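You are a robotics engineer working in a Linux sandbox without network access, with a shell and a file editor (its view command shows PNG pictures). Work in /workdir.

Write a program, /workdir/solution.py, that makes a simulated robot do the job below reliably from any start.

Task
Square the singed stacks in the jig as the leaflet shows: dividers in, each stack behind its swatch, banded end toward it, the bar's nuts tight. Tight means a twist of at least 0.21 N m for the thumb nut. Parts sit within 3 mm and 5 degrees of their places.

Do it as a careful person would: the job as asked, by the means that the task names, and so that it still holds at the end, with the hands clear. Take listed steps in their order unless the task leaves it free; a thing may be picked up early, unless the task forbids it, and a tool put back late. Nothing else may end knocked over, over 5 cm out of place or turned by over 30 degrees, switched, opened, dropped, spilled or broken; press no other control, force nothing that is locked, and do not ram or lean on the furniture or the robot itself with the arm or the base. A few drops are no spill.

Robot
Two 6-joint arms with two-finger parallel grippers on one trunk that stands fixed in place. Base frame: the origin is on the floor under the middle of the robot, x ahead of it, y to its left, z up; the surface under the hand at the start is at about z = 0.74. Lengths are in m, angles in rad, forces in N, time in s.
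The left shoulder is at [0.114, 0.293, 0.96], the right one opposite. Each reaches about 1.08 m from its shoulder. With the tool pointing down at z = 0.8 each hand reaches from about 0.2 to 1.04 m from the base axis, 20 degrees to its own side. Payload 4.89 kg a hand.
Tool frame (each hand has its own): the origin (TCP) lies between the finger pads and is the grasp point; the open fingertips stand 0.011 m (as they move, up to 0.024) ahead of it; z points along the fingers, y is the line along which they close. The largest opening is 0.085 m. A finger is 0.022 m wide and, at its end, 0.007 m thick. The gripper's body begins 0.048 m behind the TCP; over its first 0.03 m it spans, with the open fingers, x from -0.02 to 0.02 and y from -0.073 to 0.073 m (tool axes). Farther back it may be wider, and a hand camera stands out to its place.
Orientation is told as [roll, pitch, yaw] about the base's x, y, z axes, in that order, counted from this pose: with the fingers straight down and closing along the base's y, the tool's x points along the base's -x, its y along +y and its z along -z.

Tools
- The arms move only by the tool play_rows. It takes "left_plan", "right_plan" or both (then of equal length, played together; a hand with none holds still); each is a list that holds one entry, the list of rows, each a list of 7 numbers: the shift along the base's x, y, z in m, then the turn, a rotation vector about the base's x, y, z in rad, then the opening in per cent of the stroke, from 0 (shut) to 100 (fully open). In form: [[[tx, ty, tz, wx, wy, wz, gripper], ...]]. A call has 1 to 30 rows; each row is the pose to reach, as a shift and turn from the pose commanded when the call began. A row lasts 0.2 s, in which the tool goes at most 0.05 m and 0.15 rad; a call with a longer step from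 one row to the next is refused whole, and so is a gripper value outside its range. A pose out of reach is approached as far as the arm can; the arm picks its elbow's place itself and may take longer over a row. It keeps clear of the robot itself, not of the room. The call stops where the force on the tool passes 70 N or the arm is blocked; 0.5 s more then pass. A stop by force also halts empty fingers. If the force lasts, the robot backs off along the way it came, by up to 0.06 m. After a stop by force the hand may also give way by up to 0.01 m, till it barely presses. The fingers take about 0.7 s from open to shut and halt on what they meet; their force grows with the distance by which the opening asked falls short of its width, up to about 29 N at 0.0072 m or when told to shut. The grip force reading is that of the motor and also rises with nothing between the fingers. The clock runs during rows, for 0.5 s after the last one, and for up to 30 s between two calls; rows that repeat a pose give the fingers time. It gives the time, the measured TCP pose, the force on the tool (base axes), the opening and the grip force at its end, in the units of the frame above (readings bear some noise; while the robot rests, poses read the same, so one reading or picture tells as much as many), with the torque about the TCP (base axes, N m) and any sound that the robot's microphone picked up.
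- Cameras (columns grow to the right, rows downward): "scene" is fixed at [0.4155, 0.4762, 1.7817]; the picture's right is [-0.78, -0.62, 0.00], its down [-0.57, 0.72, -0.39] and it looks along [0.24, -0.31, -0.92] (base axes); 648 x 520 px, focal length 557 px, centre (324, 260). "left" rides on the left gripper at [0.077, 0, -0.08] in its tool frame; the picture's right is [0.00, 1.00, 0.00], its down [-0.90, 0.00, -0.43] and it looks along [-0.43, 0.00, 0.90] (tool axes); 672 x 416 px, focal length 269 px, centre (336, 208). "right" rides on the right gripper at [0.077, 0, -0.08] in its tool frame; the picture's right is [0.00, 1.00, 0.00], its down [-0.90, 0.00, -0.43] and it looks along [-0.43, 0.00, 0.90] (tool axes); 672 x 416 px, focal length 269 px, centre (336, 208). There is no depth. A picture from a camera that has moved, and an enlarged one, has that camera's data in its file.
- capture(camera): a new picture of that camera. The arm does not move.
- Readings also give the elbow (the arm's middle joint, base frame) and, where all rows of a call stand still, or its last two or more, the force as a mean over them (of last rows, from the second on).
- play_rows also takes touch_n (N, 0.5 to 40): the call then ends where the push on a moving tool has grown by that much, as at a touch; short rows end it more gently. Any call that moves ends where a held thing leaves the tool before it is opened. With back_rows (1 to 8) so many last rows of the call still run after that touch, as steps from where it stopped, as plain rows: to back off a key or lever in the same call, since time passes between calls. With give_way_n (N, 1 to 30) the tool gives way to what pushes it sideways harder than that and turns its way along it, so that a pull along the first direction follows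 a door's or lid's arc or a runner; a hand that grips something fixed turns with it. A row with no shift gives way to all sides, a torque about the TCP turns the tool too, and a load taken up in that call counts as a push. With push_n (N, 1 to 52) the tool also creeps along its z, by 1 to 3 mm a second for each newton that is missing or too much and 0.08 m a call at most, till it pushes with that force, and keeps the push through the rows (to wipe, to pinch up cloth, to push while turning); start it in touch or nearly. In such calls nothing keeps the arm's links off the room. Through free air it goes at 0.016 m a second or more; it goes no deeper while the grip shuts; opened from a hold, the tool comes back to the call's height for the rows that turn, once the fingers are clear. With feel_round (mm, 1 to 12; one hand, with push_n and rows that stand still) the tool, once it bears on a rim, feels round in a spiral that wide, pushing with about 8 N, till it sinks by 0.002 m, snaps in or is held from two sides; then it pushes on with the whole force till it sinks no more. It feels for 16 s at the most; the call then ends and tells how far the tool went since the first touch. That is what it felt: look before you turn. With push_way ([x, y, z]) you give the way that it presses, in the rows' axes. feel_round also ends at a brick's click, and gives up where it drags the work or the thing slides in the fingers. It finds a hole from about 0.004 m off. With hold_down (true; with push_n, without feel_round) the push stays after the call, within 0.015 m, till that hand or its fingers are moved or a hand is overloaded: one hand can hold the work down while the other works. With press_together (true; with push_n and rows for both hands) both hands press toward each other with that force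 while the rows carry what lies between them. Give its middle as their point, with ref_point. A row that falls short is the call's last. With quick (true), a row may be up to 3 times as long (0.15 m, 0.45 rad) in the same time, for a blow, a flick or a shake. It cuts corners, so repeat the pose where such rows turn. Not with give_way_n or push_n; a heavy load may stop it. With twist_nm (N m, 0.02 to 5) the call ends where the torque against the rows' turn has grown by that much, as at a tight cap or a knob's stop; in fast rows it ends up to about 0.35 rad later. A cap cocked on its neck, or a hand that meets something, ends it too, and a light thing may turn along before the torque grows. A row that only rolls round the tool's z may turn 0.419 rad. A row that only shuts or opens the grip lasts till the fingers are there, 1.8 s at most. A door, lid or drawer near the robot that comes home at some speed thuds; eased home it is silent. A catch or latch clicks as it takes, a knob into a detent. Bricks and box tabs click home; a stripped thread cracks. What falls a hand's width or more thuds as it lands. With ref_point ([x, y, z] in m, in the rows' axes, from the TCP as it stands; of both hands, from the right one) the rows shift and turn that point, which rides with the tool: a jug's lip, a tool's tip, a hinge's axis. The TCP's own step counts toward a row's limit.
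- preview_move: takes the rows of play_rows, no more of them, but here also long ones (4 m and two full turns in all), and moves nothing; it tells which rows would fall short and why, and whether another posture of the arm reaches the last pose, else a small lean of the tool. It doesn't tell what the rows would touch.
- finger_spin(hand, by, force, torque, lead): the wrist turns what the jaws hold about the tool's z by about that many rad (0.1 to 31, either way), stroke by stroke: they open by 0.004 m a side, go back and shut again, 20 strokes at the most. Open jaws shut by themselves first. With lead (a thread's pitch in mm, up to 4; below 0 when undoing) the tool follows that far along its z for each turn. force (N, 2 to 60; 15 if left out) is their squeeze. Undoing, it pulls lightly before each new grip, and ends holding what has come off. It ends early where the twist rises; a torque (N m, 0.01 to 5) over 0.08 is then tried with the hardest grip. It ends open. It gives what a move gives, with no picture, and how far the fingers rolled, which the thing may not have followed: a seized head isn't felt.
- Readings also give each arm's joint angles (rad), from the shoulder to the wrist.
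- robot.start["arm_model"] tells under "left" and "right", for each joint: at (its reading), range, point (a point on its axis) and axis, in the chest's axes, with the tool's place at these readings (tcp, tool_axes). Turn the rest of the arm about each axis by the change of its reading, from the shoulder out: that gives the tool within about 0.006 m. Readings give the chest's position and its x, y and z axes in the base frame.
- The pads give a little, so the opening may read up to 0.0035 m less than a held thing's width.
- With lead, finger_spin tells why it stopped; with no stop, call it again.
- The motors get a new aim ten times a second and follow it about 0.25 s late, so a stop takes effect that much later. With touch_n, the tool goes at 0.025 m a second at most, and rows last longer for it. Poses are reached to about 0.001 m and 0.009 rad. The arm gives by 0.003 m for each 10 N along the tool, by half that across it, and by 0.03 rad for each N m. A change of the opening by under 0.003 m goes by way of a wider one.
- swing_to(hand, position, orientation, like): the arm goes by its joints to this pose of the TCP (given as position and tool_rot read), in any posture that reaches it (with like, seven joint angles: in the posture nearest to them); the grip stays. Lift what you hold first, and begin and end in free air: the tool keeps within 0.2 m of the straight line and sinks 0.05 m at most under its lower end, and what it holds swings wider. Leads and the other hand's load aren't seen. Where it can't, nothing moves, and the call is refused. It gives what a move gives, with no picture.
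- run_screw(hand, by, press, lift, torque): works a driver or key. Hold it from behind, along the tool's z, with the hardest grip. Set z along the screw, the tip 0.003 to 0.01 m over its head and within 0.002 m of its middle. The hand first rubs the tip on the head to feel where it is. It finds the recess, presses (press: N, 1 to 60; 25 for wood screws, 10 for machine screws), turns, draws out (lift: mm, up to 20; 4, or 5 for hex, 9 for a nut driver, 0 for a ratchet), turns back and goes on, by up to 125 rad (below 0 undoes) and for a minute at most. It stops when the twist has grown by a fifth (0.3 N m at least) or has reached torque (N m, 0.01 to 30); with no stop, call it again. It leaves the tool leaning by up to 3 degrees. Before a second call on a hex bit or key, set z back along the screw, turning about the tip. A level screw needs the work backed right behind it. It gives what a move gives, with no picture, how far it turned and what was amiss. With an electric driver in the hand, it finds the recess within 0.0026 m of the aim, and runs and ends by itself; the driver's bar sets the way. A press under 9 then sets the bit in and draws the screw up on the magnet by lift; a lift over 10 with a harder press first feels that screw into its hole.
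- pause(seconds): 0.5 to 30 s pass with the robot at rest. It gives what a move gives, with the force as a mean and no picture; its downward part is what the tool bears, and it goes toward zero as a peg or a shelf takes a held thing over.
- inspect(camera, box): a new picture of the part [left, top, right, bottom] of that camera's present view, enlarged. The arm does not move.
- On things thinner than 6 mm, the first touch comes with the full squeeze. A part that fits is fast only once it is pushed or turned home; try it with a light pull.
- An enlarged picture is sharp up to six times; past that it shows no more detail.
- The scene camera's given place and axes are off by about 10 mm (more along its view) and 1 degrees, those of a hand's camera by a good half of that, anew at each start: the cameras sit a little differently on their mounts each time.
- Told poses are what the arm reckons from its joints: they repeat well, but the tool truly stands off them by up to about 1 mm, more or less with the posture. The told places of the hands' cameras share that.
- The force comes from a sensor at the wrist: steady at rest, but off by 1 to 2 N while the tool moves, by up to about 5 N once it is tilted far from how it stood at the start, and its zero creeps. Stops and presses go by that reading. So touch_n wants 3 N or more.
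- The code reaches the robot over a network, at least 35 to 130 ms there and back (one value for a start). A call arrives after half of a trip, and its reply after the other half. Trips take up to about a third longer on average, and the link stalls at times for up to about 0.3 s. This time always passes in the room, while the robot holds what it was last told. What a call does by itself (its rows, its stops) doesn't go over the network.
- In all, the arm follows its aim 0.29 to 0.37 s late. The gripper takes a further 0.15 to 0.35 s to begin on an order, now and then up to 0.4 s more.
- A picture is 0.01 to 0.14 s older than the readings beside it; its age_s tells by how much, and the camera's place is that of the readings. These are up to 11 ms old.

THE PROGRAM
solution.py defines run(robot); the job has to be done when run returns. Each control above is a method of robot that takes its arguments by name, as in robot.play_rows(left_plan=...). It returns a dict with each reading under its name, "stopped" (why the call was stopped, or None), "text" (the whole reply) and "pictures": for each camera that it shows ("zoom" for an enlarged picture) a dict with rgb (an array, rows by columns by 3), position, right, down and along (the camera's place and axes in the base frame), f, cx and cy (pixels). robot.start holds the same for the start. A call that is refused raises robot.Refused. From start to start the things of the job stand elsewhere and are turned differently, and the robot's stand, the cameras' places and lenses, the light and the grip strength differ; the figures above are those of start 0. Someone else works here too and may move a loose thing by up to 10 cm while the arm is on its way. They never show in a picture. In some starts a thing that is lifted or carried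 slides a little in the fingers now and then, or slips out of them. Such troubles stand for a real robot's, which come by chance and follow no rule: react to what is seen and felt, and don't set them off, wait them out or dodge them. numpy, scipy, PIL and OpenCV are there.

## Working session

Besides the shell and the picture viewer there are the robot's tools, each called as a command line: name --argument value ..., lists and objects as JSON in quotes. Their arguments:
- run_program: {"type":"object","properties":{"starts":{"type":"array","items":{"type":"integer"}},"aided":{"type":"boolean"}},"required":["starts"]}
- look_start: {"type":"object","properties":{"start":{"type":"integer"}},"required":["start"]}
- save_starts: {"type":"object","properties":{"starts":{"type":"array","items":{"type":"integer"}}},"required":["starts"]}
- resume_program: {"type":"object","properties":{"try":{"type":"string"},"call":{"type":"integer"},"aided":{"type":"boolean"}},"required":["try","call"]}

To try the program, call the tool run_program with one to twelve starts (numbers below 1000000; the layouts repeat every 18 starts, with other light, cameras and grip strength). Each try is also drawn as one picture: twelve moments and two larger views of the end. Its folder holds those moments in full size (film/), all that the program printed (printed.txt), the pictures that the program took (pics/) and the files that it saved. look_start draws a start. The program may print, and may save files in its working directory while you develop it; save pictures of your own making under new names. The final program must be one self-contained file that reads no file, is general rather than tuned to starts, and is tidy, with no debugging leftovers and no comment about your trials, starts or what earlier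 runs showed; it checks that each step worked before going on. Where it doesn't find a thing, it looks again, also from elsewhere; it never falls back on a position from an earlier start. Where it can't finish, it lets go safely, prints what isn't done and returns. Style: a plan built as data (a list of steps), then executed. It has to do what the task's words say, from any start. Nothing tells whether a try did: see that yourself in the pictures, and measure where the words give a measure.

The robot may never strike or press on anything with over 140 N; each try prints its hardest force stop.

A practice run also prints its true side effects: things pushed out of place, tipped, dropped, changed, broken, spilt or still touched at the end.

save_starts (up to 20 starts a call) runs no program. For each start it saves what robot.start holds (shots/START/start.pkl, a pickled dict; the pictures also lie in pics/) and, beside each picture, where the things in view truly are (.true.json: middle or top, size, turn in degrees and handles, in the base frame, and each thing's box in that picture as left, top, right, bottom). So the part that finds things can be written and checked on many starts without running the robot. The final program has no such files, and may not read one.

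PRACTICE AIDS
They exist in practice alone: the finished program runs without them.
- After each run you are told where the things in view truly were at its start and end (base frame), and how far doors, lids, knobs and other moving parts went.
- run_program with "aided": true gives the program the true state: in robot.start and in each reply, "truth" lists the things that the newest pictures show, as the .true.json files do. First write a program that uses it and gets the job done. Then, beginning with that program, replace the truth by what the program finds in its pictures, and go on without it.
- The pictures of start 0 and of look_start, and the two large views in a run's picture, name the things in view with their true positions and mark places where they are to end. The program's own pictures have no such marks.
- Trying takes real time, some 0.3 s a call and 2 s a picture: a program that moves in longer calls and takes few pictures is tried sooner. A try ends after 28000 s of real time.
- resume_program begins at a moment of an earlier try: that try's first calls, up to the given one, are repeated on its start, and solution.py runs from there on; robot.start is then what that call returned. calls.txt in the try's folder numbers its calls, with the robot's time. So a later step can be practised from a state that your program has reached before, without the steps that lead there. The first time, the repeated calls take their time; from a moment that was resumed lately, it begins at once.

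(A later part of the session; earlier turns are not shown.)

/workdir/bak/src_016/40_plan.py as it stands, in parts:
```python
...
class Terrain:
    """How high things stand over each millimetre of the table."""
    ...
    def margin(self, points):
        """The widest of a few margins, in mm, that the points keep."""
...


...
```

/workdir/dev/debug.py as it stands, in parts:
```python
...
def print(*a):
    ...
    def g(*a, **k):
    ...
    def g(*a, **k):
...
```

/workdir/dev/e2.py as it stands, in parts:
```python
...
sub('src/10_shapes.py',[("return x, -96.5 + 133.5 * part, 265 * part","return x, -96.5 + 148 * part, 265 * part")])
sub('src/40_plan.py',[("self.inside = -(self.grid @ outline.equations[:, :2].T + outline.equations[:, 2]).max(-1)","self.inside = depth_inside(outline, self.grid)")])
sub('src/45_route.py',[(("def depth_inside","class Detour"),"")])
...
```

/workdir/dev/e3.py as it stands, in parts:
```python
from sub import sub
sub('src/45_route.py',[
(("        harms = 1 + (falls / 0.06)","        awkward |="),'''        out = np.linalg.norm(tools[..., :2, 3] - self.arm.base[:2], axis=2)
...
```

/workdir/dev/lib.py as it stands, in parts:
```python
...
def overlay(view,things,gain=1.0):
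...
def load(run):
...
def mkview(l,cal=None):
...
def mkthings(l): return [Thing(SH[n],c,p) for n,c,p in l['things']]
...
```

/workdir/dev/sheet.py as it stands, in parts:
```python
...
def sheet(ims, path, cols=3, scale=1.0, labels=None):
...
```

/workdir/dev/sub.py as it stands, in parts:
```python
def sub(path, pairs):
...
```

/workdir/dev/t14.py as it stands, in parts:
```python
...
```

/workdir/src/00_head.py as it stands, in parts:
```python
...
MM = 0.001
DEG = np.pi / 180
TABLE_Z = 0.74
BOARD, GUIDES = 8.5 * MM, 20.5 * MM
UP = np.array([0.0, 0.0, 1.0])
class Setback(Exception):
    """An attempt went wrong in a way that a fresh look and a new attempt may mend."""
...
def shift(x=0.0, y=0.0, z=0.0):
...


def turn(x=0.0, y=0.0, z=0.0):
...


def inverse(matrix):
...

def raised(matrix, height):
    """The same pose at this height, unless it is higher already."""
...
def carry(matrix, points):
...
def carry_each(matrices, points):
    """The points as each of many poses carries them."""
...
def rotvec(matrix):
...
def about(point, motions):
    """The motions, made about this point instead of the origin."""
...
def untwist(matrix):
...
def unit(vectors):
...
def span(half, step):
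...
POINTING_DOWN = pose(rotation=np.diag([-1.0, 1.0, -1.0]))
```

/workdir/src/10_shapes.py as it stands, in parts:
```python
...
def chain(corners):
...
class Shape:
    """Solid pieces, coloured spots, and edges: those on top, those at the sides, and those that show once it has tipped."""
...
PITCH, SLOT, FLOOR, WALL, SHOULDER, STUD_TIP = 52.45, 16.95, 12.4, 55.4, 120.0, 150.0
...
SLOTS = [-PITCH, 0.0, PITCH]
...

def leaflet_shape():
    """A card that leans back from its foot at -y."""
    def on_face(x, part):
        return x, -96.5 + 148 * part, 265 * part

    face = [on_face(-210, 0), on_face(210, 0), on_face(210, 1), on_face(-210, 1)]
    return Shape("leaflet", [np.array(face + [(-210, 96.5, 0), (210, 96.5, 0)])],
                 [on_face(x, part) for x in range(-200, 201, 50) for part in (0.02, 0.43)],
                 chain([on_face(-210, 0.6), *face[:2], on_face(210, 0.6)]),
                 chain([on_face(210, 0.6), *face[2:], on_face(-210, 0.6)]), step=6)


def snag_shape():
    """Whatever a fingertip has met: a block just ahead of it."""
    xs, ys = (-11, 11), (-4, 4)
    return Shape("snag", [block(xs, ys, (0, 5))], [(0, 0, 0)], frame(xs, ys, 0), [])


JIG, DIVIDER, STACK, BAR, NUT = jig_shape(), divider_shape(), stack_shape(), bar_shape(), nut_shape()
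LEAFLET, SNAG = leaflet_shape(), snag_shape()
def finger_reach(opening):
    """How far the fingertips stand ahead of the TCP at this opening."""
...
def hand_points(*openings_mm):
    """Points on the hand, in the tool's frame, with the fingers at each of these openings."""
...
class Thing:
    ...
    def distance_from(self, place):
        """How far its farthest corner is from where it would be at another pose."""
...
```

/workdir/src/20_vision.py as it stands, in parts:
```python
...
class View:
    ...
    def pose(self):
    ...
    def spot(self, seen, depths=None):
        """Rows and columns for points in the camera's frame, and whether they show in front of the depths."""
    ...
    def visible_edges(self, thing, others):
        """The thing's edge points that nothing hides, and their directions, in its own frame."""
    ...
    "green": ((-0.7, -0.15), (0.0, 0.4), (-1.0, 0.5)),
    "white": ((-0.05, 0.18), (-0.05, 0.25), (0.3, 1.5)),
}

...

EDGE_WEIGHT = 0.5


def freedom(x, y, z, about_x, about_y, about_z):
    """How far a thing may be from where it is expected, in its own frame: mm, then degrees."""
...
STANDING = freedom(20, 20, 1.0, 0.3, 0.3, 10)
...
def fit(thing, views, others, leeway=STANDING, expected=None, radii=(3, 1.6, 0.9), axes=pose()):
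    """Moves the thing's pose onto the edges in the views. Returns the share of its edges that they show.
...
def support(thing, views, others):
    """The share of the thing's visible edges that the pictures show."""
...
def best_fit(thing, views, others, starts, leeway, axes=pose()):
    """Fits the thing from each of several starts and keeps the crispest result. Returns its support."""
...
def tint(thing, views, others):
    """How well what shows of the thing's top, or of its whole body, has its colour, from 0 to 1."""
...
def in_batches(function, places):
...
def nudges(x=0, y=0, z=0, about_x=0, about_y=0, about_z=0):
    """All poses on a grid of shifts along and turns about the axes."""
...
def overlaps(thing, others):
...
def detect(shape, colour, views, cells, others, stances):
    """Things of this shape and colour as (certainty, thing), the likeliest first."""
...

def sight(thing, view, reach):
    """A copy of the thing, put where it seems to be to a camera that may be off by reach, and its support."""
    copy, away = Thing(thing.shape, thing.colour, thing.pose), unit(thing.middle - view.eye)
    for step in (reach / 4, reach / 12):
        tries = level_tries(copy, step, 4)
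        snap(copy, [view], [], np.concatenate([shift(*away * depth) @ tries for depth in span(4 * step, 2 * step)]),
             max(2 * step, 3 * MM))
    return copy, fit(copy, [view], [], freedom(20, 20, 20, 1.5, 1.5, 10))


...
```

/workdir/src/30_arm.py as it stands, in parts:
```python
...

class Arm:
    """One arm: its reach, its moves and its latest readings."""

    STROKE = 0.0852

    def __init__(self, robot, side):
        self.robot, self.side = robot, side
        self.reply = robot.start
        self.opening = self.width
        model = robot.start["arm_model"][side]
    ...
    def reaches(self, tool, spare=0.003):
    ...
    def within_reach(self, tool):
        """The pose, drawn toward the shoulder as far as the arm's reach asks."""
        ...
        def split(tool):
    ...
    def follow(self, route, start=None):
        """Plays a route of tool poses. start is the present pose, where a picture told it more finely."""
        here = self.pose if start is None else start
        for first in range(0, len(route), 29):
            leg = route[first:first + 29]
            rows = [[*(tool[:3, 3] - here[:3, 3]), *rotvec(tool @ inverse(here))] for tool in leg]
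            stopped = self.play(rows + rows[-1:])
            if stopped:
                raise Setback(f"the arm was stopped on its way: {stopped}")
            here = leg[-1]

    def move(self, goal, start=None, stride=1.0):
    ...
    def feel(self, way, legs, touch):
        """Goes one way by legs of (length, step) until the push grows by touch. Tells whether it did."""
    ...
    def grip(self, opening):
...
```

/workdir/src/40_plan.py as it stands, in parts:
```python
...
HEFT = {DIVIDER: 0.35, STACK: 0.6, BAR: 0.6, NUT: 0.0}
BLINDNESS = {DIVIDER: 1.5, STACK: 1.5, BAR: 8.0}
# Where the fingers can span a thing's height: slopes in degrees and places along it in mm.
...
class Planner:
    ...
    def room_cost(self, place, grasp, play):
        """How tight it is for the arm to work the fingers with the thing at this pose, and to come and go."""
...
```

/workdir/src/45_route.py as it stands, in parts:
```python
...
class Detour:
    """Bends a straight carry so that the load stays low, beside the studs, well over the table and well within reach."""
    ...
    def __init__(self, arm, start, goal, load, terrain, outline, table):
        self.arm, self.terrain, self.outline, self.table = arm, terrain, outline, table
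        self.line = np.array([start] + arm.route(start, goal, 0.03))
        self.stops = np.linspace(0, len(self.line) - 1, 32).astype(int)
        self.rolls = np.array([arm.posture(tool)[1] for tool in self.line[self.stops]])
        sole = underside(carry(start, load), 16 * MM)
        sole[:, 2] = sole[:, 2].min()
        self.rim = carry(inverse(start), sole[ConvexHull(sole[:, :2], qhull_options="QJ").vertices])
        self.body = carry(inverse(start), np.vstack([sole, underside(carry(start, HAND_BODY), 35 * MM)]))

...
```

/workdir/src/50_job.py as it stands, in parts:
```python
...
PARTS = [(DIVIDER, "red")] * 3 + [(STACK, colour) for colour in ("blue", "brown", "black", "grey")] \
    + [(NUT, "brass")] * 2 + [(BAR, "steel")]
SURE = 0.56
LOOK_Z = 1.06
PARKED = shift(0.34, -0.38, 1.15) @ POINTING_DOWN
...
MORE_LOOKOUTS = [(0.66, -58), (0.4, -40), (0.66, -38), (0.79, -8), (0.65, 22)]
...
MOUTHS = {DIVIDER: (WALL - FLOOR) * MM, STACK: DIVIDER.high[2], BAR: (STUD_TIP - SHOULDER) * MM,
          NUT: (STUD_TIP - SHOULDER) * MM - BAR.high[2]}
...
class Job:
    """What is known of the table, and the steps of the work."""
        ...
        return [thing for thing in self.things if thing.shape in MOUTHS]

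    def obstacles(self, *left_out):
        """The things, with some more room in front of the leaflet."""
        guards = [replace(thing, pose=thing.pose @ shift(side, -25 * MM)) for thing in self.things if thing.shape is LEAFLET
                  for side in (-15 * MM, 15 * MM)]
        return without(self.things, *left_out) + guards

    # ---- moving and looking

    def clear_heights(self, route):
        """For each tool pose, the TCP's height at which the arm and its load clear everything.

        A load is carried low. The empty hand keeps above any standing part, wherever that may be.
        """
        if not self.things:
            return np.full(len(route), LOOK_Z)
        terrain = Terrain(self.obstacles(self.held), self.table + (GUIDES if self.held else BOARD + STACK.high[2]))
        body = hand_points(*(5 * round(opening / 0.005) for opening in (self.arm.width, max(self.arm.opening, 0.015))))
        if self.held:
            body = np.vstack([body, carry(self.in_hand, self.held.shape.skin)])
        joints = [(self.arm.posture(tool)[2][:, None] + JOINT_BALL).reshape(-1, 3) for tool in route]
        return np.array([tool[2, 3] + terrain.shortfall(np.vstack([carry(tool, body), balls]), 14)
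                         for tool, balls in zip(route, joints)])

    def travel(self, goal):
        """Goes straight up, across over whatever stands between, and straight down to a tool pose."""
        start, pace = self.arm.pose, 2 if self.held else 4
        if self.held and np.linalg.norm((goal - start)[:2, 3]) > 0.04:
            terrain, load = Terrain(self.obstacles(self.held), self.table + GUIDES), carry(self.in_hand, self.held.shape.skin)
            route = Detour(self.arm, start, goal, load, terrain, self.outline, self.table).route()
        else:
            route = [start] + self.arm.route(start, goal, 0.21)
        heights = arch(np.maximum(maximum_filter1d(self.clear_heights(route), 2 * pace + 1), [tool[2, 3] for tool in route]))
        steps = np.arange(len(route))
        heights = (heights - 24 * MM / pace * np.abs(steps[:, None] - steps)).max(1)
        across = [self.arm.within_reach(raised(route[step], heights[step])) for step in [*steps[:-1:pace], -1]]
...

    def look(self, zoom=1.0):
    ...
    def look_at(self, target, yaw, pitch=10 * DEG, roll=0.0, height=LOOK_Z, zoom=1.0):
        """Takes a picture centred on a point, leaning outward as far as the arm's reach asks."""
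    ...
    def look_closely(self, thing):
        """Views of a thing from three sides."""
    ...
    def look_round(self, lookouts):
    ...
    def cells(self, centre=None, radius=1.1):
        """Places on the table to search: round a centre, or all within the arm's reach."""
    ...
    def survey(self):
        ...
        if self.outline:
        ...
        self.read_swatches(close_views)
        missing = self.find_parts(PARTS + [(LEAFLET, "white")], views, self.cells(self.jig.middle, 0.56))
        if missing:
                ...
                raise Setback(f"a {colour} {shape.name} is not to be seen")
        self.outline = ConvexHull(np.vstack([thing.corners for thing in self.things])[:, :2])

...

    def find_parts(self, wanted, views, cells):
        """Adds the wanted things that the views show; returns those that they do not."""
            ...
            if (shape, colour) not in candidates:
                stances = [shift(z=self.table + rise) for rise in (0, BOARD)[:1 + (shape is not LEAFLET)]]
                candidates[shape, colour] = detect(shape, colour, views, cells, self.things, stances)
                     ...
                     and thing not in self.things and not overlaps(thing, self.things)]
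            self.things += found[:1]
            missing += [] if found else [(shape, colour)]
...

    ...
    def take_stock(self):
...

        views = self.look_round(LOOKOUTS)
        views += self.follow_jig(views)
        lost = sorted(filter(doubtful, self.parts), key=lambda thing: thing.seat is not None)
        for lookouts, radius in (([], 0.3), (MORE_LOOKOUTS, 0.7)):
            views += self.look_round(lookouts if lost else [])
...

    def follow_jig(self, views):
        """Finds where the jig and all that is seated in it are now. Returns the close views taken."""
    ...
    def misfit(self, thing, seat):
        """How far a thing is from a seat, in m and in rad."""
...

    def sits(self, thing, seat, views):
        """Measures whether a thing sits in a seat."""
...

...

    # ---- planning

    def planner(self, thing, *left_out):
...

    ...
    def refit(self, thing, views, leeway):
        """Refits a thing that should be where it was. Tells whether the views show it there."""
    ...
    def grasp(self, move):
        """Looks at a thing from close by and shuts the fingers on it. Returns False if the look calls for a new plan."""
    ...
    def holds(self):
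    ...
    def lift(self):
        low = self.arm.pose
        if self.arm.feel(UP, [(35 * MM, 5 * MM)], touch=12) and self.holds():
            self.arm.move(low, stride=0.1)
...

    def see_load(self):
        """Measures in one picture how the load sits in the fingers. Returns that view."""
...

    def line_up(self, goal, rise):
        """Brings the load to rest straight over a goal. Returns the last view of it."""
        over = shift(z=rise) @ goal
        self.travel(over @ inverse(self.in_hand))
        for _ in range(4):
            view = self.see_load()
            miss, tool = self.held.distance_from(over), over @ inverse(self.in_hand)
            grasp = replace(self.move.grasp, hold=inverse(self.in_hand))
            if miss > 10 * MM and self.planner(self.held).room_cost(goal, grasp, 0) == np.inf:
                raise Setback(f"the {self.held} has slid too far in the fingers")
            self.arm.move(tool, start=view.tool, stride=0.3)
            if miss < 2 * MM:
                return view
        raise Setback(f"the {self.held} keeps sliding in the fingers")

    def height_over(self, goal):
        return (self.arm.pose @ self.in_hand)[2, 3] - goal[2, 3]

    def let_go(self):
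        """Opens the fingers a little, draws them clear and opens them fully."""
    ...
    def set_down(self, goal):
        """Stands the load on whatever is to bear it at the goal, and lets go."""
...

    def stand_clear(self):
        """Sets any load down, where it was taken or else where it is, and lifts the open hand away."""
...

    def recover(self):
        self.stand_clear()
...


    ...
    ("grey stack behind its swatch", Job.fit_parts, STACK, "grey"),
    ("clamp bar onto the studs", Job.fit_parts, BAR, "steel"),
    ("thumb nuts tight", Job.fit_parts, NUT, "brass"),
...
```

```bash
cd /workdir/dev && python3 - <<'E'
import glob,json
for s in range(18):
    r=[(g.split('/')[-1],t['centre'],t['yaw'],t['size']) for g in glob.glob(f'../shots/{s}/pics/*.true.json') for t in json.load(open(g))['things'] if t['name']=='squaring leaflet']
    j=[(t['centre'],t['yaw']) for g in glob.glob(f'../shots/{s}/pics/*.true.json') for t in json.load(open(g))['things'] if t['name']=='squaring jig']
    print(s,r[:1],j[:1])
E
ls ../runs/018_start24
```

```text
0 [('000_scene.true.json', [0.97, -0.011, 0.873], -139.0, [0.42, 0.193, 0.265])] [([0.746, 0.179, 0.815], 149.0)]
1 [('000_scene.true.json', [0.955, -0.061, 0.873], -133.0, [0.42, 0.193, 0.265])] [([0.796, 0.12, 0.815], -135.0)]
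2 [('000_scene.true.json', [0.91, -0.085, 0.873], -150.0, [0.42, 0.193, 0.265])] [([0.761, 0.156, 0.815], -135.0)]
3 [('000_scene.true.json', [0.92, -0.069, 0.873], -127.0, [0.42, 0.193, 0.265])] [([0.761, 0.156, 0.815], -135.0)]
4 [('000_scene.true.json', [0.881, -0.091, 0.873], -141.0, [0.42, 0.193, 0.265])] [([0.75, 0.194, 0.815], 127.0)]
5 [] [([0.761, 0.156, 0.815], -135.0)]
6 [('000_scene.true.json', [0.947, -0.05, 0.873], -144.0, [0.42, 0.193, 0.265])] [([0.761, 0.156, 0.815], -135.0)]
7 [] [([0.763, 0.175, 0.815], 137.0)]
8 [] [([0.761, 0.156, 0.815], -135.0)]
9 [('000_scene.true.json', [0.884, -0.036, 0.873], -134.0, [0.42, 0.193, 0.265])] [([0.761, 0.226, 0.815], -135.0)]
10 [('000_scene.true.json', [0.968, -0.036, 0.873], -133.0, [0.42, 0.193, 0.265])] [([0.796, 0.12, 0.815], -135.0)]
11 [('000_scene.true.json', [0.884, -0.109, 0.873], -132.0, [0.42, 0.193, 0.265])] [([0.761, 0.156, 0.815], -135.0)]
12 [] [([0.761, 0.226, 0.815], -135.0)]
13 [('000_scene.true.json', [0.851, -0.076, 0.873], -137.0, [0.42, 0.193, 0.265])] [([0.761, 0.156, 0.815], -135.0)]
14 [('000_scene.true.json', [0.885, -0.015, 0.873], -147.0, [0.42, 0.193, 0.265])] [([0.761, 0.226, 0.815], -135.0)]
15 [('000_scene.true.json', [0.876, 0.002, 0.873], -142.0, [0.42, 0.193, 0.265])] [([0.761, 0.226, 0.815], -135.0)]
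16 [] [([0.796, 0.12, 0.815], -135.0)]
17 [] [([0.743, 0.166, 0.815], 159.0)]
calls.txt
film
film.png
log.pkl
log.txt
pics
printed.txt
solution.py
states.pkl
```

```bash
cd /workdir/dev && sed -i "s/^    tr=\[\(.*\)\]\[0\]$/    tr=([\1]+[dict(centre=[.9,-.05],yaw=-135)])[0]/" t14.py && timeout 570 python3 t14.py
```

```text
25 jig>[ -61.88 -256.48] 15s 0.89[-170.9   34.3    3.7   -0.2    0.1    9.8] 0.89[-170.9   34.3    3.7   -0.2    0.1    9.8]
27 jig>[-103.75 -271.71] 10s 0.66[-1.3 -0.7  3.8 -0.4  0.1  0.1] 0.66[-1.3 -0.7  3.8 -0.4  0.1  0.1]
28 jig>[   4.31 -232.79] 11s 0.64[ 2.  -0.3  4.3 -0.3  0.1 -0. ] 0.31[-0.3 14.2  5.1 -0.   0.1  2.4]
30 jig>[ -96.18 -293.99] 9s 0.77[-88.7 -24.7   2.1  -0.6   0.2  -6.4] 0.57[-96.2 -23.8   2.4  -0.4  -0.1  -6.6]
31 jig>[ -91.99 -230.65] 7s 0.27[-28.  159.2   6.4  -0.2   0.    0.1] 0.27[-28.5 159.8   5.7  -0.2   0.    0.3]
32 jig>[ -27.82 -269.68] 14s 0.63[-0.3  0.7  3.5 -0.6  0.2  0.2] 0.39[56.   1.5  3.   0.2  0.2  0.2]
33 jig>[ -47.91 -247.78] 13s 0.38[-2.3  1.4  5.9  0.1  0.1 -1.5] 0.34[-112.2   -2.5    3.6    0.1    0.2    1.2]
34 jig>[ -48.5  -193.02] 13s 0.56[-68.1  80.8   1.9  -2.8  -0.2   0.6] 0.55[-69.1  81.2   1.7  -2.9  -0.6   0.3]
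39 jig>[ -83.63 -261.9 ] 9s 0.71[ 0.1  0.7  4.3 -0.3  0.1  0.2] 0.71[ 0.1  0.7  4.3 -0.3  0.1  0.2]
0 jig>[  44.84 -289.28] 13s 0.78[ 0.2  1.1  4.8 -0.5 -0.   0.4] 0.78[ 0.2  1.1  4.8 -0.5 -0.   0.4]
3 jig>[ -82.41 -263.45] 11s 0.62[ 1.4 -1.   2.9 -0.6 -0.   0.2] 0.62[ 1.4 -1.   2.9 -0.6 -0.   0.2]
4 jig>[ -78.09 -305.07] 7s 0.79[ 0.4 -1.1  3.8 -0.7 -0.1  0.4] 0.79[ 0.4 -1.1  3.8 -0.7 -0.1  0.4]
7 jig>[ -62.07 -255.6 ] 8s 0.92[-171.2   35.2    5.3   -0.1    0.2    9.9] 0.92[-171.2   35.2    5.3   -0.1    0.2    9.9]
19 jig>[ -23.37 -239.92] 12s 0.59[ 0.8  0.7  3.7 -0.3 -0.   0.1] 0.35[-35.2   0.8   3.6  -0.2   0.    0.1]
23 jig>[ -46.97 -244.02] 11s 0.57[-125.7  -20.     3.3   -0.7    0.1    1.7] 0.33[-235.2  -28.5    4.4    0.3    0.1    2.9]
24 jig>[  29.37 -276.19] 11s 0.61[-0.9  0.1  4.  -0.3  0.   0.5] 0.46[-56.7  -0.3   4.2  -0.1   0.    0.5]
30 jig>[ -96.13 -293.98] 11s 0.78[-88.7 -24.7   2.   -0.5   0.2  -6.4] 0.54[-143.9  -18.3    2.3   -0.2   -0.    -6.5]
31 jig>[ -92.01 -230.68] 9s 0.26[ 85.5 163.8  -1.6  -1.7   0.7   0.9] 0.26[-28.7 159.7   6.1  -0.2   0.1   0.2]
32 jig>[ -27.86 -269.64] 12s 0.61[-0.4  0.9  3.4 -0.4  0.2  0.2] 0.27[-56.7 154.5   4.2  -0.1  -0.1  -1.5]
```

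```bash
cd /workdir/dev && cat > t13.py <<'E'
from lib import *
ims=[]
for run,p,ids in (('018_start31',(0.851,-0.076,-137),(2,3,5,6,7,8,9,10)),('016_start33',(0.876,0.002,-142),(2,5,8,9))):
    L=load(run); V=[]
    t=Thing(LEAFLET,'white',shift(*p[:2],TABLE_Z+.004)@turn(z=p[2]*DEG))
    for i in ids:
        v=mkview(L[i],L[14]); ims.append(overlay(v,[t])); V.append(v); print(run,i,round(support(t,[v],[]),2),round(tint(t,[v],[]),2),len(v.visible_edges(t,[])[0]))
sheet(ims,'/workdir/tmp/a.png',cols=3,scale=0.8)
E
python3 t13.py
```

```text
018_start31 2 0.85 0.65 192
018_start31 3 0.88 0.59 152
018_start31 5 0.99 0.51 93
018_start31 6 0.62 0.58 112
018_start31 7 1.0 0.21 83
018_start31 8 0.98 0.74 83
018_start31 9 0.99 0.56 67
018_start31 10 1.0 0.35 89
016_start33 2 0.76 0.62 227
016_start33 5 0.78 0.66 88
016_start33 8 1.0 0.32 80
016_start33 9 1.0 0.61 66
```

View /workdir/tmp/a.png

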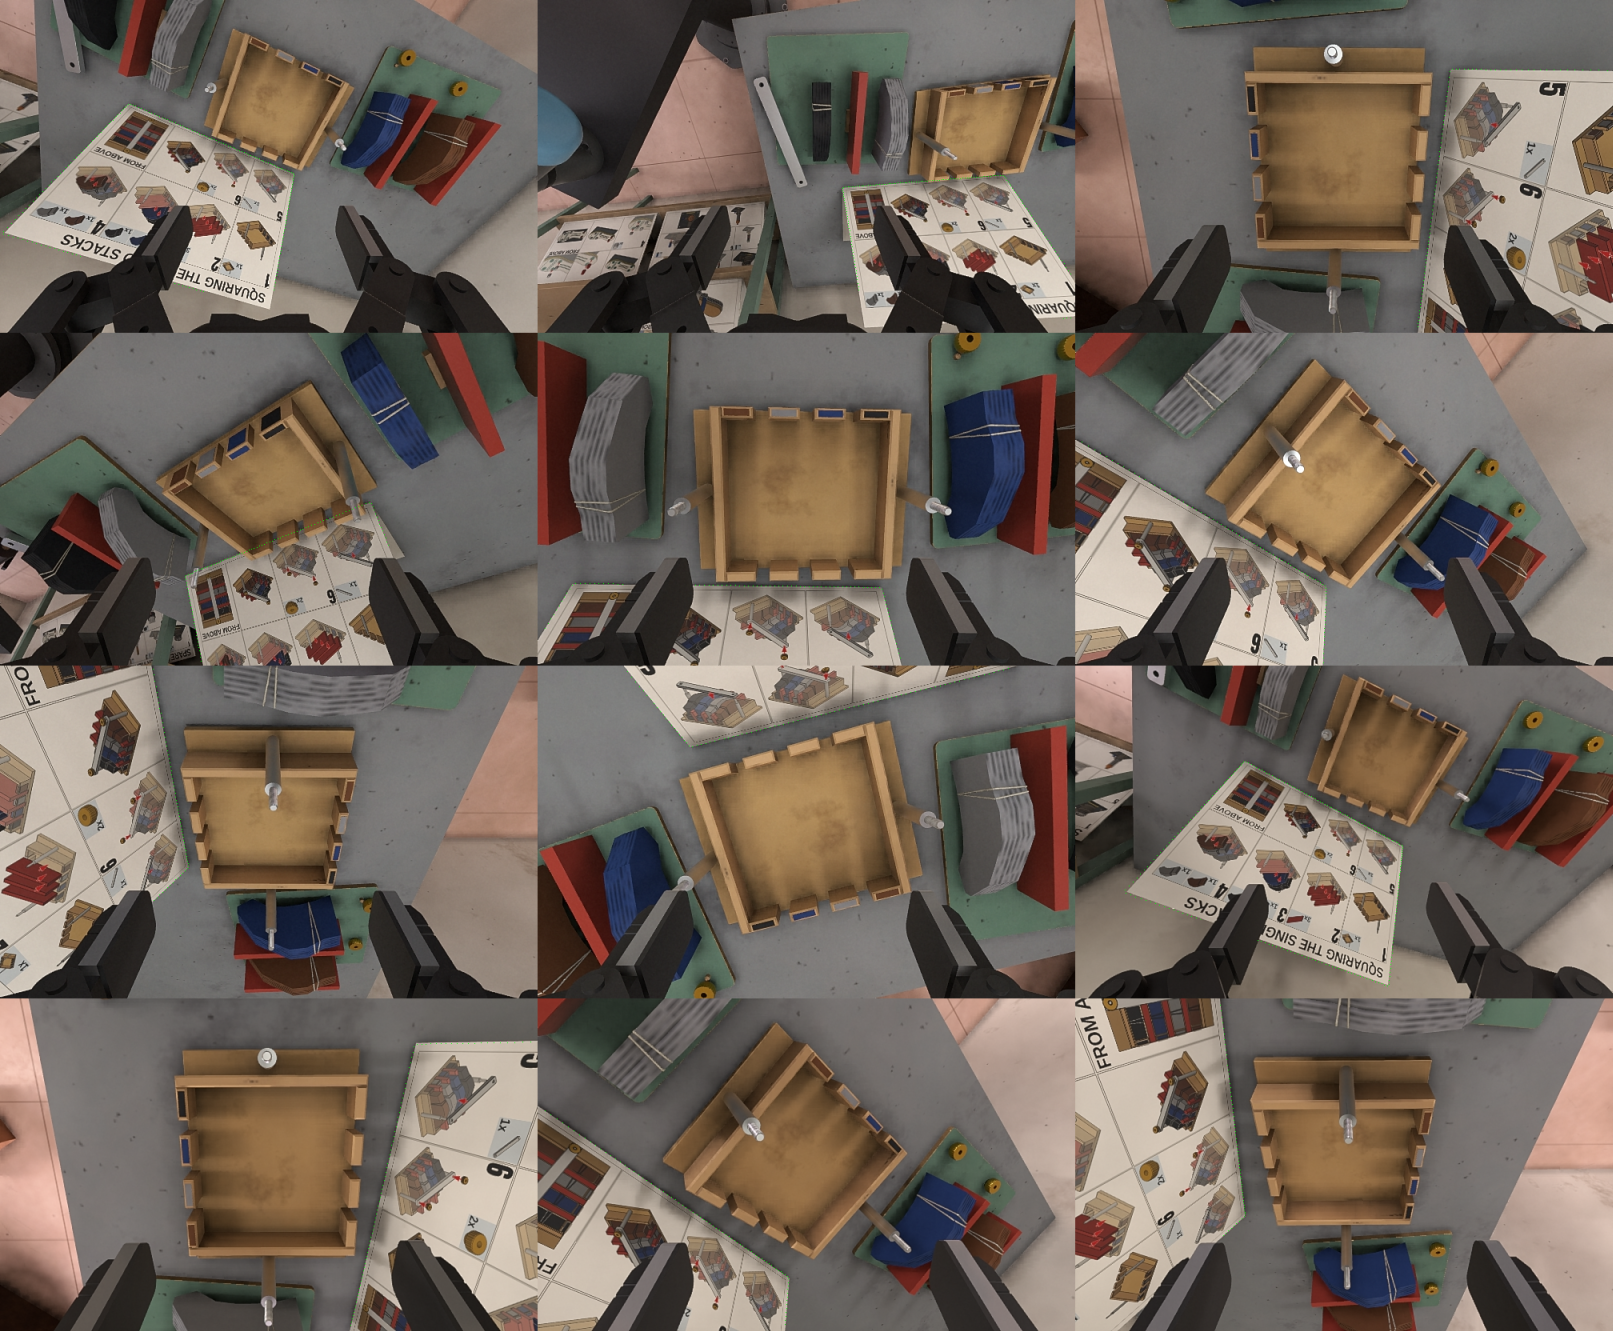

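```bash
cd /workdir && cp -r src bak/src_018 && cd dev && cat sub.py && python3 - <<'E'
from sub import sub
sub('../src/10_shapes.py',[(('def leaflet_shape():','def snag_shape():'),'''def leaflet_shape():
    """A card that leans back from its foot at -y."""
    def on_face(x, part):
        return x, -96.5 + 149.5 * part, 4.5 + 263.5 * part

    face = [on_face(-210, 0), on_face(210, 0), on_face(210, 1), on_face(-210, 1)]
    return Shape("leaflet", [np.array(face + [(-210, 96.5, 0), (210, 96.5, 0)])], [on_face(0, 0.3)],
                 chain([on_face(-210, 0.6), *face[:2], on_face(210, 0.6)]),
                 chain([on_face(210, 0.6), *face[2:], on_face(-210, 0.6)]), step=6)


''')])
sub('../src/20_vision.py',[('''def sight(thing, view, reach):''','''def find_leaflet(views, jig, others):
    """Finds the card that faces the jig by its rim, which is brighter than what lies beyond it; None if there is none."""
    def brightness(places, step):
        gains = pairs = 0
        for view, depths, tones in layers:
            rows, columns, shown = view.spot(carry_each(np.float32(inverse(view.pose) @ places), rim(step)), depths)
            inner, outer = np.split(tones[rows, columns], 2, 1)
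            shown = np.logical_and(*np.split(shown, 2, 1))
            gains, pairs = gains + (np.clip((inner - outer) / 0.12, -1, 1) * shown).sum(1), pairs + shown.sum(1)
        return gains / (pairs + 2 * len(points))

    def rim(step):
        return np.float32(np.vstack([points + step * inward, points - step * inward]))

    points, tangents = LEAFLET.outline
    inward = np.cross(unit(np.cross(tangents[0], tangents[len(points) // 2])), tangents)
    layers = [(view, view.depths(others), view.tones.mean(2)) for view in views]
    places = (shift(*jig.pose[:3, 3]) @ nudges(about_z=np.arange(0, 360, 4) * DEG)[:, None]
              @ nudges(x=span(0.25, 0.02), y=np.arange(0.18, 0.5, 0.02))).reshape(-1, 4, 4)
    for step in (16 * MM, 8 * MM, 4 * MM):
        best = places[np.argsort(-in_batches(lambda batch: brightness(batch, step), places))[:20]]
        places = (best[:, None] @ nudges(*[span(step / 2, step / 4)] * 2, about_z=span(2 * step, step))).reshape(-1, 4, 4)
    leaflet = Thing(LEAFLET, "white", best[0])
    return leaflet if fit(leaflet, views, others) > SURE else None


def sight(thing, view, reach):'''),
('''    "white": ((-0.05, 0.18), (-0.05, 0.25), (0.3, 1.5)),
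''',''),
('EDGE_WEIGHT = 0.5\n','EDGE_WEIGHT = 0.5\nSURE = 0.56\n')])
sub('../src/50_job.py',[('SURE = 0.56\n','')])
E
cat > t14.py <<'E'
from lib import *
for f in sorted(glob.glob('/workdir/runs/01[678]*/log.pkl')):
    s=int(f.split('start')[1].split('/')[0]); L=pickle.load(open(f,'rb'))
    tr=([t for g in glob.glob(f'../shots/{s%18}/pics/*.true.json') for t in json.load(open(g))['things'] if t['name']=='squaring leaflet']+[dict(centre=[.9,-.05],yaw=-135)])[0]
    T=shift(*tr['centre'][:2],TABLE_Z)@turn(z=tr['yaw']*DEG)
    k=next((i for i,l in enumerate(L) if len(l['things'])>5),None)
    if k is None or len(L[0]['things']): continue
    V=[mkview(l,L[k]) for l in L[:11]]; th=[t for t in mkthings(L[k]) if t.shape is not LEAFLET]; jig=th[0]
    t0=time.time(); t=find_leaflet(V,jig,th)
    print(s,f'{time.time()-t0:.0f}s',t and (round(support(t,V,th),2),(untwist(inverse(T)@t.pose)/freedom(1,1,1,1,1,1)).round(1)),flush=True)
E
timeout 570 python3 t14.py
```

```text
def sub(path, pairs):
    path='/workdir/'+path; s=open(path).read()
    for a,b in pairs:
        if isinstance(a,tuple):
            i=s.index(a[0]); j=s.index(a[1],i) if a[1] else len(s); s=s[:i]+b+s[j:]
        else:
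            assert a in s,(path,a); s=s.replace(a,b)
    open(path,'w').write(s)Traceback (most recent call last):
  File "<stdin>", line 2, in <module>
  File "/workdir/dev/sub.py", line 2, in sub
    path='/workdir/'+path; s=open(path).read()
                             ~~~~^^^^^^
FileNotFoundError: [Errno 2] No such file or directory: '/workdir/../src/10_shapes.py'
Traceback (most recent call last):
  File "/workdir/dev/t14.py", line 9, in <module>
    t0=time.time(); t=find_leaflet(V,jig,th)
                      ^^^^^^^^^^^^
NameError: name 'find_leaflet' is not defined
```

```bash
cd /workdir/dev && python3 - <<'E'
from sub import sub
sub('src/10_shapes.py',[(('def leaflet_shape():','def snag_shape():'),'''def leaflet_shape():
    """A card that leans back from its foot at -y."""
    def on_face(x, part):
        return x, -96.5 + 149.5 * part, 4.5 + 263.5 * part

    face = [on_face(-210, 0), on_face(210, 0), on_face(210, 1), on_face(-210, 1)]
    return Shape("leaflet", [np.array(face + [(-210, 96.5, 0), (210, 96.5, 0)])], [on_face(0, 0.3)],
                 chain([on_face(-210, 0.6), *face[:2], on_face(210, 0.6)]),
                 chain([on_face(210, 0.6), *face[2:], on_face(-210, 0.6)]), step=6)


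''')])
sub('src/20_vision.py',[('''def sight(thing, view, reach):''','''def find_leaflet(views, jig, others):
    """Finds the card that faces the jig by its rim, which is brighter than what lies beyond; None if there is none."""
    def brightness(places, step):
        rim, gains, pairs = np.float32(np.vstack([points + step * inward, points - step * inward])), 0, 0
        for view, depths, tones in layers:
            rows, columns, shown = view.spot(carry_each(np.float32(inverse(view.pose) @ places), rim), depths)
            inner, outer = np.split(tones[rows, columns], 2, 1)
            shown = np.logical_and(*np.split(shown, 2, 1))
            gains, pairs = gains + (np.clip((inner - outer) / 0.12, -1, 1) * shown).sum(1), pairs + shown.sum(1)
        return gains / (pairs + 2 * len(points))

    points, tangents = LEAFLET.outline
    inward = np.cross(unit(np.cross(tangents[0], tangents[len(points) // 2])), tangents)
    layers = [(view, view.depths(others), view.tones.mean(2)) for view in views]
    places = (shift(*jig.pose[:3, 3]) @ nudges(about_z=np.arange(0, 360, 4) * DEG)[:, None]
              @ nudges(x=span(0.25, 0.02), y=np.arange(0.18, 0.5, 0.02))).reshape(-1, 4, 4)
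    for step in (16 * MM, 8 * MM, 4 * MM):
        best = places[np.argsort(-in_batches(lambda batch: brightness(batch, step), places))[:20]]
        places = (best[:, None] @ nudges(*[span(step / 2, step / 4)] * 2, about_z=span(2 * step, step))).reshape(-1, 4, 4)
    leaflet = Thing(LEAFLET, "white", best[0])
    return leaflet if fit(leaflet, views, others) > SURE else None


def sight(thing, view, reach):'''),
('''    "white": ((-0.05, 0.18), (-0.05, 0.25), (0.3, 1.5)),
''',''),
('EDGE_WEIGHT = 0.5\n','EDGE_WEIGHT = 0.5\nSURE = 0.56\n')])
sub('src/50_job.py',[('SURE = 0.56\n','')])
E
timeout 570 python3 t14.py
```

```text
25 2s (0.99, array([-170.8,   34.2,   -0.2,   -0. ,    0.1,    9.8]))
27 2s (0.96, array([-1.3, -0.7, -0.2,  0. ,  0.1,  0.1]))
28 2s (0.98, array([ 2. , -0.4,  0.4, -0.1,  0.1, -0. ]))
30 2s (0.97, array([-88.7, -24.9,  -1.6,  -0.3,   0.1,  -6.4]))
31 2s (0.96, array([ 0.3,  0.3, -0.2, -0.3,  0.1,  0.2]))
32 2s (0.97, array([-0.4,  0.9, -0.6, -0.1,  0.2,  0.2]))
33 2s (0.97, array([-1.4,  0.5, -0.6,  0. ,  0.1, -0.1]))
34 2s (0.99, array([-67. ,  76.3,  -1. ,   0.2,   0.3,  -1.7]))
39 2s (0.97, array([ 0.1,  0.5,  0.6, -0.1,  0.1,  0.2]))
0 2s (0.94, array([ 0.3,  0.9,  1.1, -0.3, -0.1,  0.4]))
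3 2s (0.96, array([ 1.4, -1.2, -0.9, -0.3, -0. ,  0.2]))
4 2s (0.97, array([ 0.4, -1.2,  0. , -0.4, -0.1,  0.4]))
7 2s (1.0, array([-171.2,   35.1,    1.3,    0.1,    0.2,    9.9]))
19 2s (0.98, array([ 0.8,  0.6, -0.1, -0.1, -0. ,  0.1]))
23 2s (0.94, array([-125.6,  -20.2,   -0.3,   -0.5,    0. ,    1.7]))
24 2s (0.99, array([-0.9,  0. ,  0.1, -0. ,  0. ,  0.5]))
30 2s (0.98, array([-88.7, -24.7,  -2. ,  -0.2,   0.2,  -6.4]))
31 2s (0.96, array([ 0.2,  0.4, -0.2, -0.3,  0.1,  0.2]))
32 2s (0.94, array([-0.4,  0.7, -0.3, -0.2,  0.2,  0.2]))
```

```bash
cd /workdir/dev && python3 - <<'E'
from sub import sub
sub('src/40_plan.py',[('BLINDNESS = {DIVIDER: 1.5, STACK: 1.5, BAR: 8.0}','BLINDNESS = {DIVIDER: 1.5, STACK: 1.5, BAR: 0.0}')])
sub('src/45_route.py',[('arm.route(start, goal, 0.03))','arm.route(start, goal, 0.012))')])
sub('src/30_arm.py',[('''        here = self.pose if start is None else start
        for first in range(0, len(route), 29):''','''        here = self.pose if start is None else start
        route = [tool for pair in chain([here, *route]) for tool in in_rows(*pair)]
        for first in range(0, len(route), 29):'''),
('''class Arm:
''','''def in_rows(start, end):
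    """The step from one pose to another, cut into as many equal rows as its length asks."""
    way, swing = end[:3, 3] - start[:3, 3], rotvec(end @ inverse(start))
    count = int(max(np.linalg.norm(way) / 0.049, np.linalg.norm(swing) / 0.147)) + 1
    return [shift(*part * way) @ about(start[:3, 3], turn(*part * swing)) @ start for part in np.arange(1, count + 1) / count]


class Arm:
''')])
sub('src/50_job.py',[
('''thing.pose @ shift(side, -25 * MM)) for thing in self.things if thing.shape is LEAFLET
                  for side in (-15 * MM, 15 * MM)]''','''thing.pose @ shift(side, -15 * MM)) for thing in self.things if thing.shape is LEAFLET
                  for side in (-15 * MM, 15 * MM)]'''),
('''    # ---- moving and looking

''','''    # ---- moving and looking

    def load_points(self):
        """Points on the load, in the tool's frame, allowing for some tilt in the fingers."""
        return carry_each(nudges(about_y=[-3 * DEG, 3 * DEG]) @ self.in_hand, self.held.shape.skin).reshape(-1, 3)

'''),
('body = np.vstack([body, carry(self.in_hand, self.held.shape.skin)])','body = np.vstack([body, self.load_points()])'),
('''            terrain, load = Terrain(self.obstacles(self.held), self.table + GUIDES), carry(self.in_hand, self.held.shape.skin)
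            route = Detour(self.arm, start, goal, load, terrain, self.outline, self.table).route()''',
'''            terrain = Terrain(self.obstacles(self.held), self.table + GUIDES)
            route = Detour(self.arm, start, goal, self.load_points(), terrain, self.outline, self.table).route()'''),
(('        missing = self.find_parts(PARTS + [(LEAFLET','        self.outline = ConvexHull'),'''        seen = self.note_leaflet(views + close_views)
        missing = self.find_parts(PARTS, views, self.cells(self.jig.middle, 0.56))
        if missing or not seen:
            views += self.look_round(MORE_LOOKOUTS)
            self.note_leaflet(views + close_views)
            for shape, colour in self.find_parts(missing, views, self.cells()):
                raise Setback(f"a {colour} {shape.name} is not to be seen")
'''),
('''    def find_parts(self, wanted, views, cells):''','''    def note_leaflet(self, views):
        """Notes where the leaflet stands, so as to keep clear of it. Tells whether the views show it."""
        others = [thing for thing in self.things if thing.shape is not LEAFLET]
        if leaflet := find_leaflet(views, self.jig, others):
            self.things = others + [leaflet]
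        return leaflet is not None

    def find_parts(self, wanted, views, cells):'''),
(('                stances = [shift(z=self.table + rise) for rise in (0, BOARD)[:1','            self.things += found[:1]'),
'''                stances = [shift(z=self.table + rise) for rise in (0, BOARD)]
                candidates[shape, colour] = detect(shape, colour, views, cells, self.things, stances)
            found = [thing for sureness, thing in candidates[shape, colour]
                     if sureness > SURE and thing not in self.things and not overlaps(thing, self.things)]
'''),
('''        views += self.follow_jig(views)
''','''        views += self.follow_jig(views)
        self.note_leaflet(views)
'''),
(('    def sits(self, thing, seat, views):','    # ---- planning'),'''    def measure(self, thing, seat, views, reach=5 * MM):
        """Fits a thing that should be in a seat, or within reach of it lengthwise. Returns its support."""
        thing.pose = self.jig.pose @ seat
        starts = thing.pose @ nudges(y=span(reach, 5 * MM), z=[0, 5 * MM][:1 + (thing.seat is None)])
        return best_fit(thing, views, self.things, starts, freedom(3, 10, 3, 1.5, 1, 1))

    def sits(self, thing, seat, views):
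        """Measures whether a thing sits in a seat."""
        share = self.measure(thing, seat, views)
        distance, angle = self.misfit(thing, seat)
        return share > SURE and distance < 2.8 * MM and angle < 3 * DEG

    def check_seat(self, thing, seat):
        """Looks from two heights, and in doubt from three sides, whether a thing sits in its seat."""
        yaw = np.arctan2(-self.arm.pose[0, 1], self.arm.pose[1, 1])
        for first in (True, False):
            views = [self.look(), self.look_at(thing.middle, yaw, height=1.02)] if first else self.look_closely(thing)
            self.refit(self.jig, views, STANDING)
            if self.sits(thing, seat, views):
                thing.seat = seat
                return
        raise Setback(f"the {thing} does not sit as it should")

'''),
(('    def line_up(self, goal, rise):','    def height_over'),'''    def line_up(self, goal, rise):
        """Brings the load to rest straight over a goal. Returns the last view of it."""
        over = shift(z=rise) @ goal
        for _ in range(6):
            view = self.see_load()
            miss, tool = self.held.distance_from(over), over @ inverse(self.in_hand)
            if miss < 10 * MM:
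                self.arm.move(tool, start=view.tool, stride=0.3)
            elif self.planner(self.held).room_cost(goal, replace(self.move.grasp, hold=inverse(self.in_hand)), 0) < np.inf:
                self.travel(tool)
            else:
                raise Setback(f"the {self.held} has slid too far in the fingers")
            if miss < 2 * MM:
                return view
        raise Setback(f"the {self.held} keeps sliding in the fingers")

'''),
(('    def stand_clear(self):','    def recover(self):'),'''    def square_up(self):
        """Measures whether the dividers are still flush with the jig's ends, and pushes home any that is not."""
        views = self.look_closely(self.jig)
        self.refit(self.jig, views, STANDING)
        for divider in [thing for thing in self.parts if thing.shape is DIVIDER]:
            self.measure(divider, divider.seat, views, 25 * MM)
            seat = self.jig.pose @ divider.seat
            jut = (inverse(seat) @ divider.pose)[1, 3]
            if abs(jut) > 2 * MM:
                self.push_home(divider, seat @ turn(z=(jut < 0) * np.pi), abs(jut))
            divider.pose = seat

    def push_home(self, divider, seat, jut):
        """Pushes a divider that juts out toward its seat's +y back in, with the side of the shut fingers."""
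        flush = seat @ shift(0, DIVIDER.high[1] + 11 * MM, MOUTHS[DIVIDER] + 6 * MM + finger_reach(0))
        stroke, outward = jut + 8 * MM, seat[:3, 1]
        terrain = Terrain(self.obstacles(divider))
        starts = [shift(*outward * stroke) @ flush @ turn(z=side * np.pi / 2) @ POINTING_DOWN for side in (1, -1)]
        for start in starts:
            if self.arm.reaches(start) and terrain.margin(carry(start, hand_points(0))):
                self.arm.grip(0)
                self.travel(shift(z=0.03) @ start)
                blocked = self.arm.feel(-UP, [(0.03, 5 * MM)], touch=6) or self.arm.feel(-outward, [(stroke, 2 * MM)], touch=8)
                self.arm.move(start, stride=0.2)
                self.let_go()
                if not blocked:
                    return
        raise Setback(f"a {divider} cannot be pushed flush")

    def put_back(self):
        """Stands the load where it was taken; if that fails by sight, then from high above and by feel."""
        with contextlib.suppress(Setback, self.robot.Refused):
            self.lift()
            return self.set_down(self.origin)
        if self.held and self.arm.width > 5 * MM:
            tool = self.origin @ self.move.grasp.hold
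            if np.linalg.norm((tool - self.arm.pose)[:2, 3]) > 0.03:
                height = self.table + STUD_TIP * MM + np.linalg.norm(self.load_points(), axis=1).max() + 0.02
                for stop in (self.arm.pose, tool):
                    self.arm.move(self.arm.within_reach(raised(stop, height)), stride=0.4)
            self.arm.feel(-UP, [(self.arm.pose[2, 3] - self.table, 5 * MM)], touch=4)

    def stand_clear(self):
        """Puts any load back and lifts the open hand away."""
        self.arm.grip(self.arm.opening)
        if self.held and self.arm.width > 5 * MM:
            self.put_back()
        self.let_go()
        self.arm.move(self.arm.within_reach(raised(self.arm.pose, LOOK_Z)))

'''),
('''    ("clamp bar onto the studs"''','''    ("dividers flush", Job.square_up),
    ("clamp bar onto the studs"'''),
])
E
cat t7.py; grep -n "def let_go" -A14 ../src/50_job.py | head -5
```

```text
from lib import *
class R: pass
t0=time.time(); print([len(grasps(s)) for s in (DIVIDER,STACK,BAR,NUT)],time.time()-t0, len(hand_points(16,25)))
def desc(g):
    z=g.hold[:3,2]; tip=carry(g.hold,[0,0,finger_reach(g.width)])
    return 'y%+.0f z%.0f l%+.0f c%s'%(tip[1]*1e3,tip[2]*1e3,np.arctan2(z[1],-z[2])/DEG,'+' if g.hold[1,0]>0 else '-')
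def bg(arm,t,T,seats):
    m=Planner(arm,t,without(T,t),TABLE_Z,None).first_move(t.pose,seats)
    return m and (m.cost,m.grasp,m.goal)
for s in map(int,sys.argv[1:]):
    r=R(); r.start=pickle.load(open(f'../shots/{s}/start.pkl','rb')); arm=Arm(r,'left')
    TT={}
    for f in glob.glob(f'../shots/{s}/pics/*.true.json'):
        for t in json.load(open(f))['things']: TT[t['name']+str(t['centre'])]=t
    T=true_things(TT.values()); l=[t for t in TT.values() if t['name']=='squaring leaflet']
    if l: T.append(Thing(LEAFLET,'white',shift(*l[0]['centre'][:2],TABLE_Z)@turn(z=l[0]['yaw']*DEG)))
    jig=[t for t in T if t.shape is JIG][0]; t0=time.time(); o=''
    slots=list(SLOTS)
    for t in sorted([t for t in T if t.shape is DIVIDER],key=lambda t:-np.linalg.norm(t.middle-arm.base)):
        b=bg(arm,t,T,[jig.pose@shift(x*MM,0,FLOOR*MM)@turn(z=a) for x in slots for a in (0,np.pi)])
        if b: t.pose=b[2]; x=(inverse(jig.pose)@t.pose)[0,3]/MM; slots=[k for k in slots if abs(k-x)>1]; o+=' D%.1f %s @%.0f|'%(b[0],desc(b[1]),x)
        else: o+=' D NONE|'
    for c,x in (('blue',1),('black',0),('brown',3),('grey',2)):
        for t in [t for t in T if t.colour==c]:
            b=bg(arm,t,T,[jig.pose@shift(BAYS[x]*MM,0,FLOOR*MM)])
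            if b: t.pose=b[2]; o+=' %s%.1f %s|'%(c[:3],b[0],desc(b[1]))
            else: o+=' %s NONE|'%c
    for t in [t for t in T if t.shape is BAR]:
        b=bg(arm,t,T,[jig.pose@shift(0,-0.004,SHOULDER*MM)@turn(z=a) for a in (np.pi/2,-np.pi/2)])
        o+=' bar%.1f %s'%(b[0],desc(b[1])) if b else ' bar NONE'
    print(s,'%.0fs'%(time.time()-t0),o)
427:    def let_go(self):
428-        """Opens the fingers a little, draws them clear and opens them fully."""
429-        thing, had = self.held, self.holds()
430-        self.arm.grip(max(self.arm.width, self.move.grasp.width if had else 0) + PLAY_TO_LEAVE)
431-        if thing:
```

```bash
cd /workdir/dev && python3 - <<'E'
from sub import sub
sub('src/50_job.py',[
(('                self.travel(shift(z=0.03) @ start)','                self.let_go()\n                if not blocked'),'''                self.travel(over := shift(z=0.03) @ start)
                blocked = self.arm.feel(-UP, [(0.03, 5 * MM)], touch=6) or self.arm.feel(-outward, [(stroke, 2 * MM)], touch=8)
                self.arm.move(over, stride=0.2)
'''),
('''        low = self.arm.pose
        if self.arm.feel(UP, [(35 * MM, 5 * MM)], touch=12) and self.holds():''','''        low, rise = self.arm.pose, 35 * MM
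        if self.arm.reaches(shift(z=rise) @ low) and self.arm.feel(UP, [(rise, 5 * MM)], touch=12) and self.holds():''')])
E
cat > t15.py <<'E'
from lib import *
n=0
for f in sorted(glob.glob('/workdir/runs/018*/log.pkl')):
    run=f.split('/')[-2]; L=pickle.load(open(f,'rb')); i=12; done=0
    while i<len(L)-3 and done<2:
        if all(L[i+k]['f']>350 for k in range(3)) and L[i-1]['f']<350 and L[i-1]['told'][2,3]>1.2:
            th=mkthings(L[i+3]); jig=th[0]
            D=[t for t in th if t.shape is DIVIDER and abs((inverse(jig.pose)@t.pose)[:2,3]).max()<0.06]
            S=[t for t in th if t.shape is STACK and abs((inverse(jig.pose)@t.pose)[:2,3]).max()<0.09]
            if len(D)==3 and len(S)>=2:
                V=[mkview(L[i+k]) for k in range(3)]; job=Job.__new__(Job); job.things=th; job.jig=jig; out=f'{run} {i} {len(S)} '; t0=time.time()
                for d in D:
                    x=min(SLOTS,key=lambda x:abs(x*MM-(inverse(jig.pose)@d.pose)[0,3])); seat=d.seat=shift(x*MM,0,FLOOR*MM)
                    for dy in (0,4,-9,18):
                        job.measure(d,seat@shift(y=dy*MM),V,25*MM); out+=f'{(inverse(jig.pose@seat)@d.pose)[1,3]*1e3:.1f} '
                    out+='| '
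                print(out,f'{(time.time()-t0)/12:.1f}s',flush=True); done+=1
            i+=3
        i+=1
E
timeout 550 python3 t15.py; python3 t7.py 0 1 13
```

```text
018_start19 78 4 -0.0 -0.0 -0.0 -0.0 | 0.1 0.1 0.1 0.1 | 0.2 0.2 0.2 0.3 |  0.9s
018_start19 98 4 -0.1 -0.1 -0.1 -0.1 | 0.1 0.1 0.1 0.1 | 0.2 0.2 0.2 0.2 |  0.9s
018_start24 75 4 0.6 0.6 0.6 0.7 | -1.1 -1.1 -1.1 -1.0 | 0.6 0.6 0.6 0.6 |  1.0s
018_start24 87 4 0.7 0.7 0.7 0.7 | -1.1 -1.1 -1.1 -1.1 | 0.4 0.5 0.4 0.5 |  0.9s
018_start30 43 3 -0.8 -0.8 -0.8 -0.8 | 0.9 0.9 0.9 0.9 | -0.5 -0.5 -0.5 -0.5 |  1.1s
018_start30 60 4 -0.7 -0.7 -0.7 -0.6 | 1.2 1.2 1.2 1.2 | -0.5 -0.5 -0.5 -0.5 |  1.0s
018_start32 55 4 -0.2 -0.2 -0.2 -0.2 | -0.1 -0.1 -0.1 -0.1 | -0.1 -0.1 -0.2 -0.1 |  1.0s
018_start32 67 4 -0.2 -0.2 -0.2 -0.2 | -0.0 -0.0 -0.0 -0.0 | -0.1 -0.1 -0.1 -0.1 |  1.0s
[10092, 18956, 3586, 4920] 4.323043346405029 5600
0 4s  D2.6 y-14 z43 l+20 c- @-52| D2.3 y+48 z32 l+0 c+ @0| D1.1 y+30 z32 l+0 c+ @52| blu1.1 y-6 z78 l+0 c-| bla2.6 y-22 z77 l+10 c-| bro1.9 y-30 z77 l+0 c-| gre1.7 y-6 z73 l+0 c+| bar2.8 y-8 z4 l-10 c+
1 10s  D4.0 y-48 z39 l+30 c- @-52| D3.2 y+44 z43 l+10 c+ @0| D5.4 y-32 z58 l+20 c- @52| blu1.0 y-6 z78 l+0 c-| bla2.5 y-22 z77 l+10 c+| bro2.1 y-14 z78 l+20 c-| gre1.5 y-6 z73 l+0 c-| bar2.9 y-8 z4 l-10 c+
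13 4s  D2.5 y-14 z48 l+20 c- @-52| D2.2 y+30 z38 l+0 c+ @0| D2.0 y-14 z43 l+20 c- @52| blu1.0 y-6 z78 l+0 c-| bla2.5 y-22 z77 l+10 c+| bro2.0 y-22 z77 l+10 c+| gre1.5 y-6 z73 l+0 c-| bar2.9 y-8 z4 l-10 c+
```

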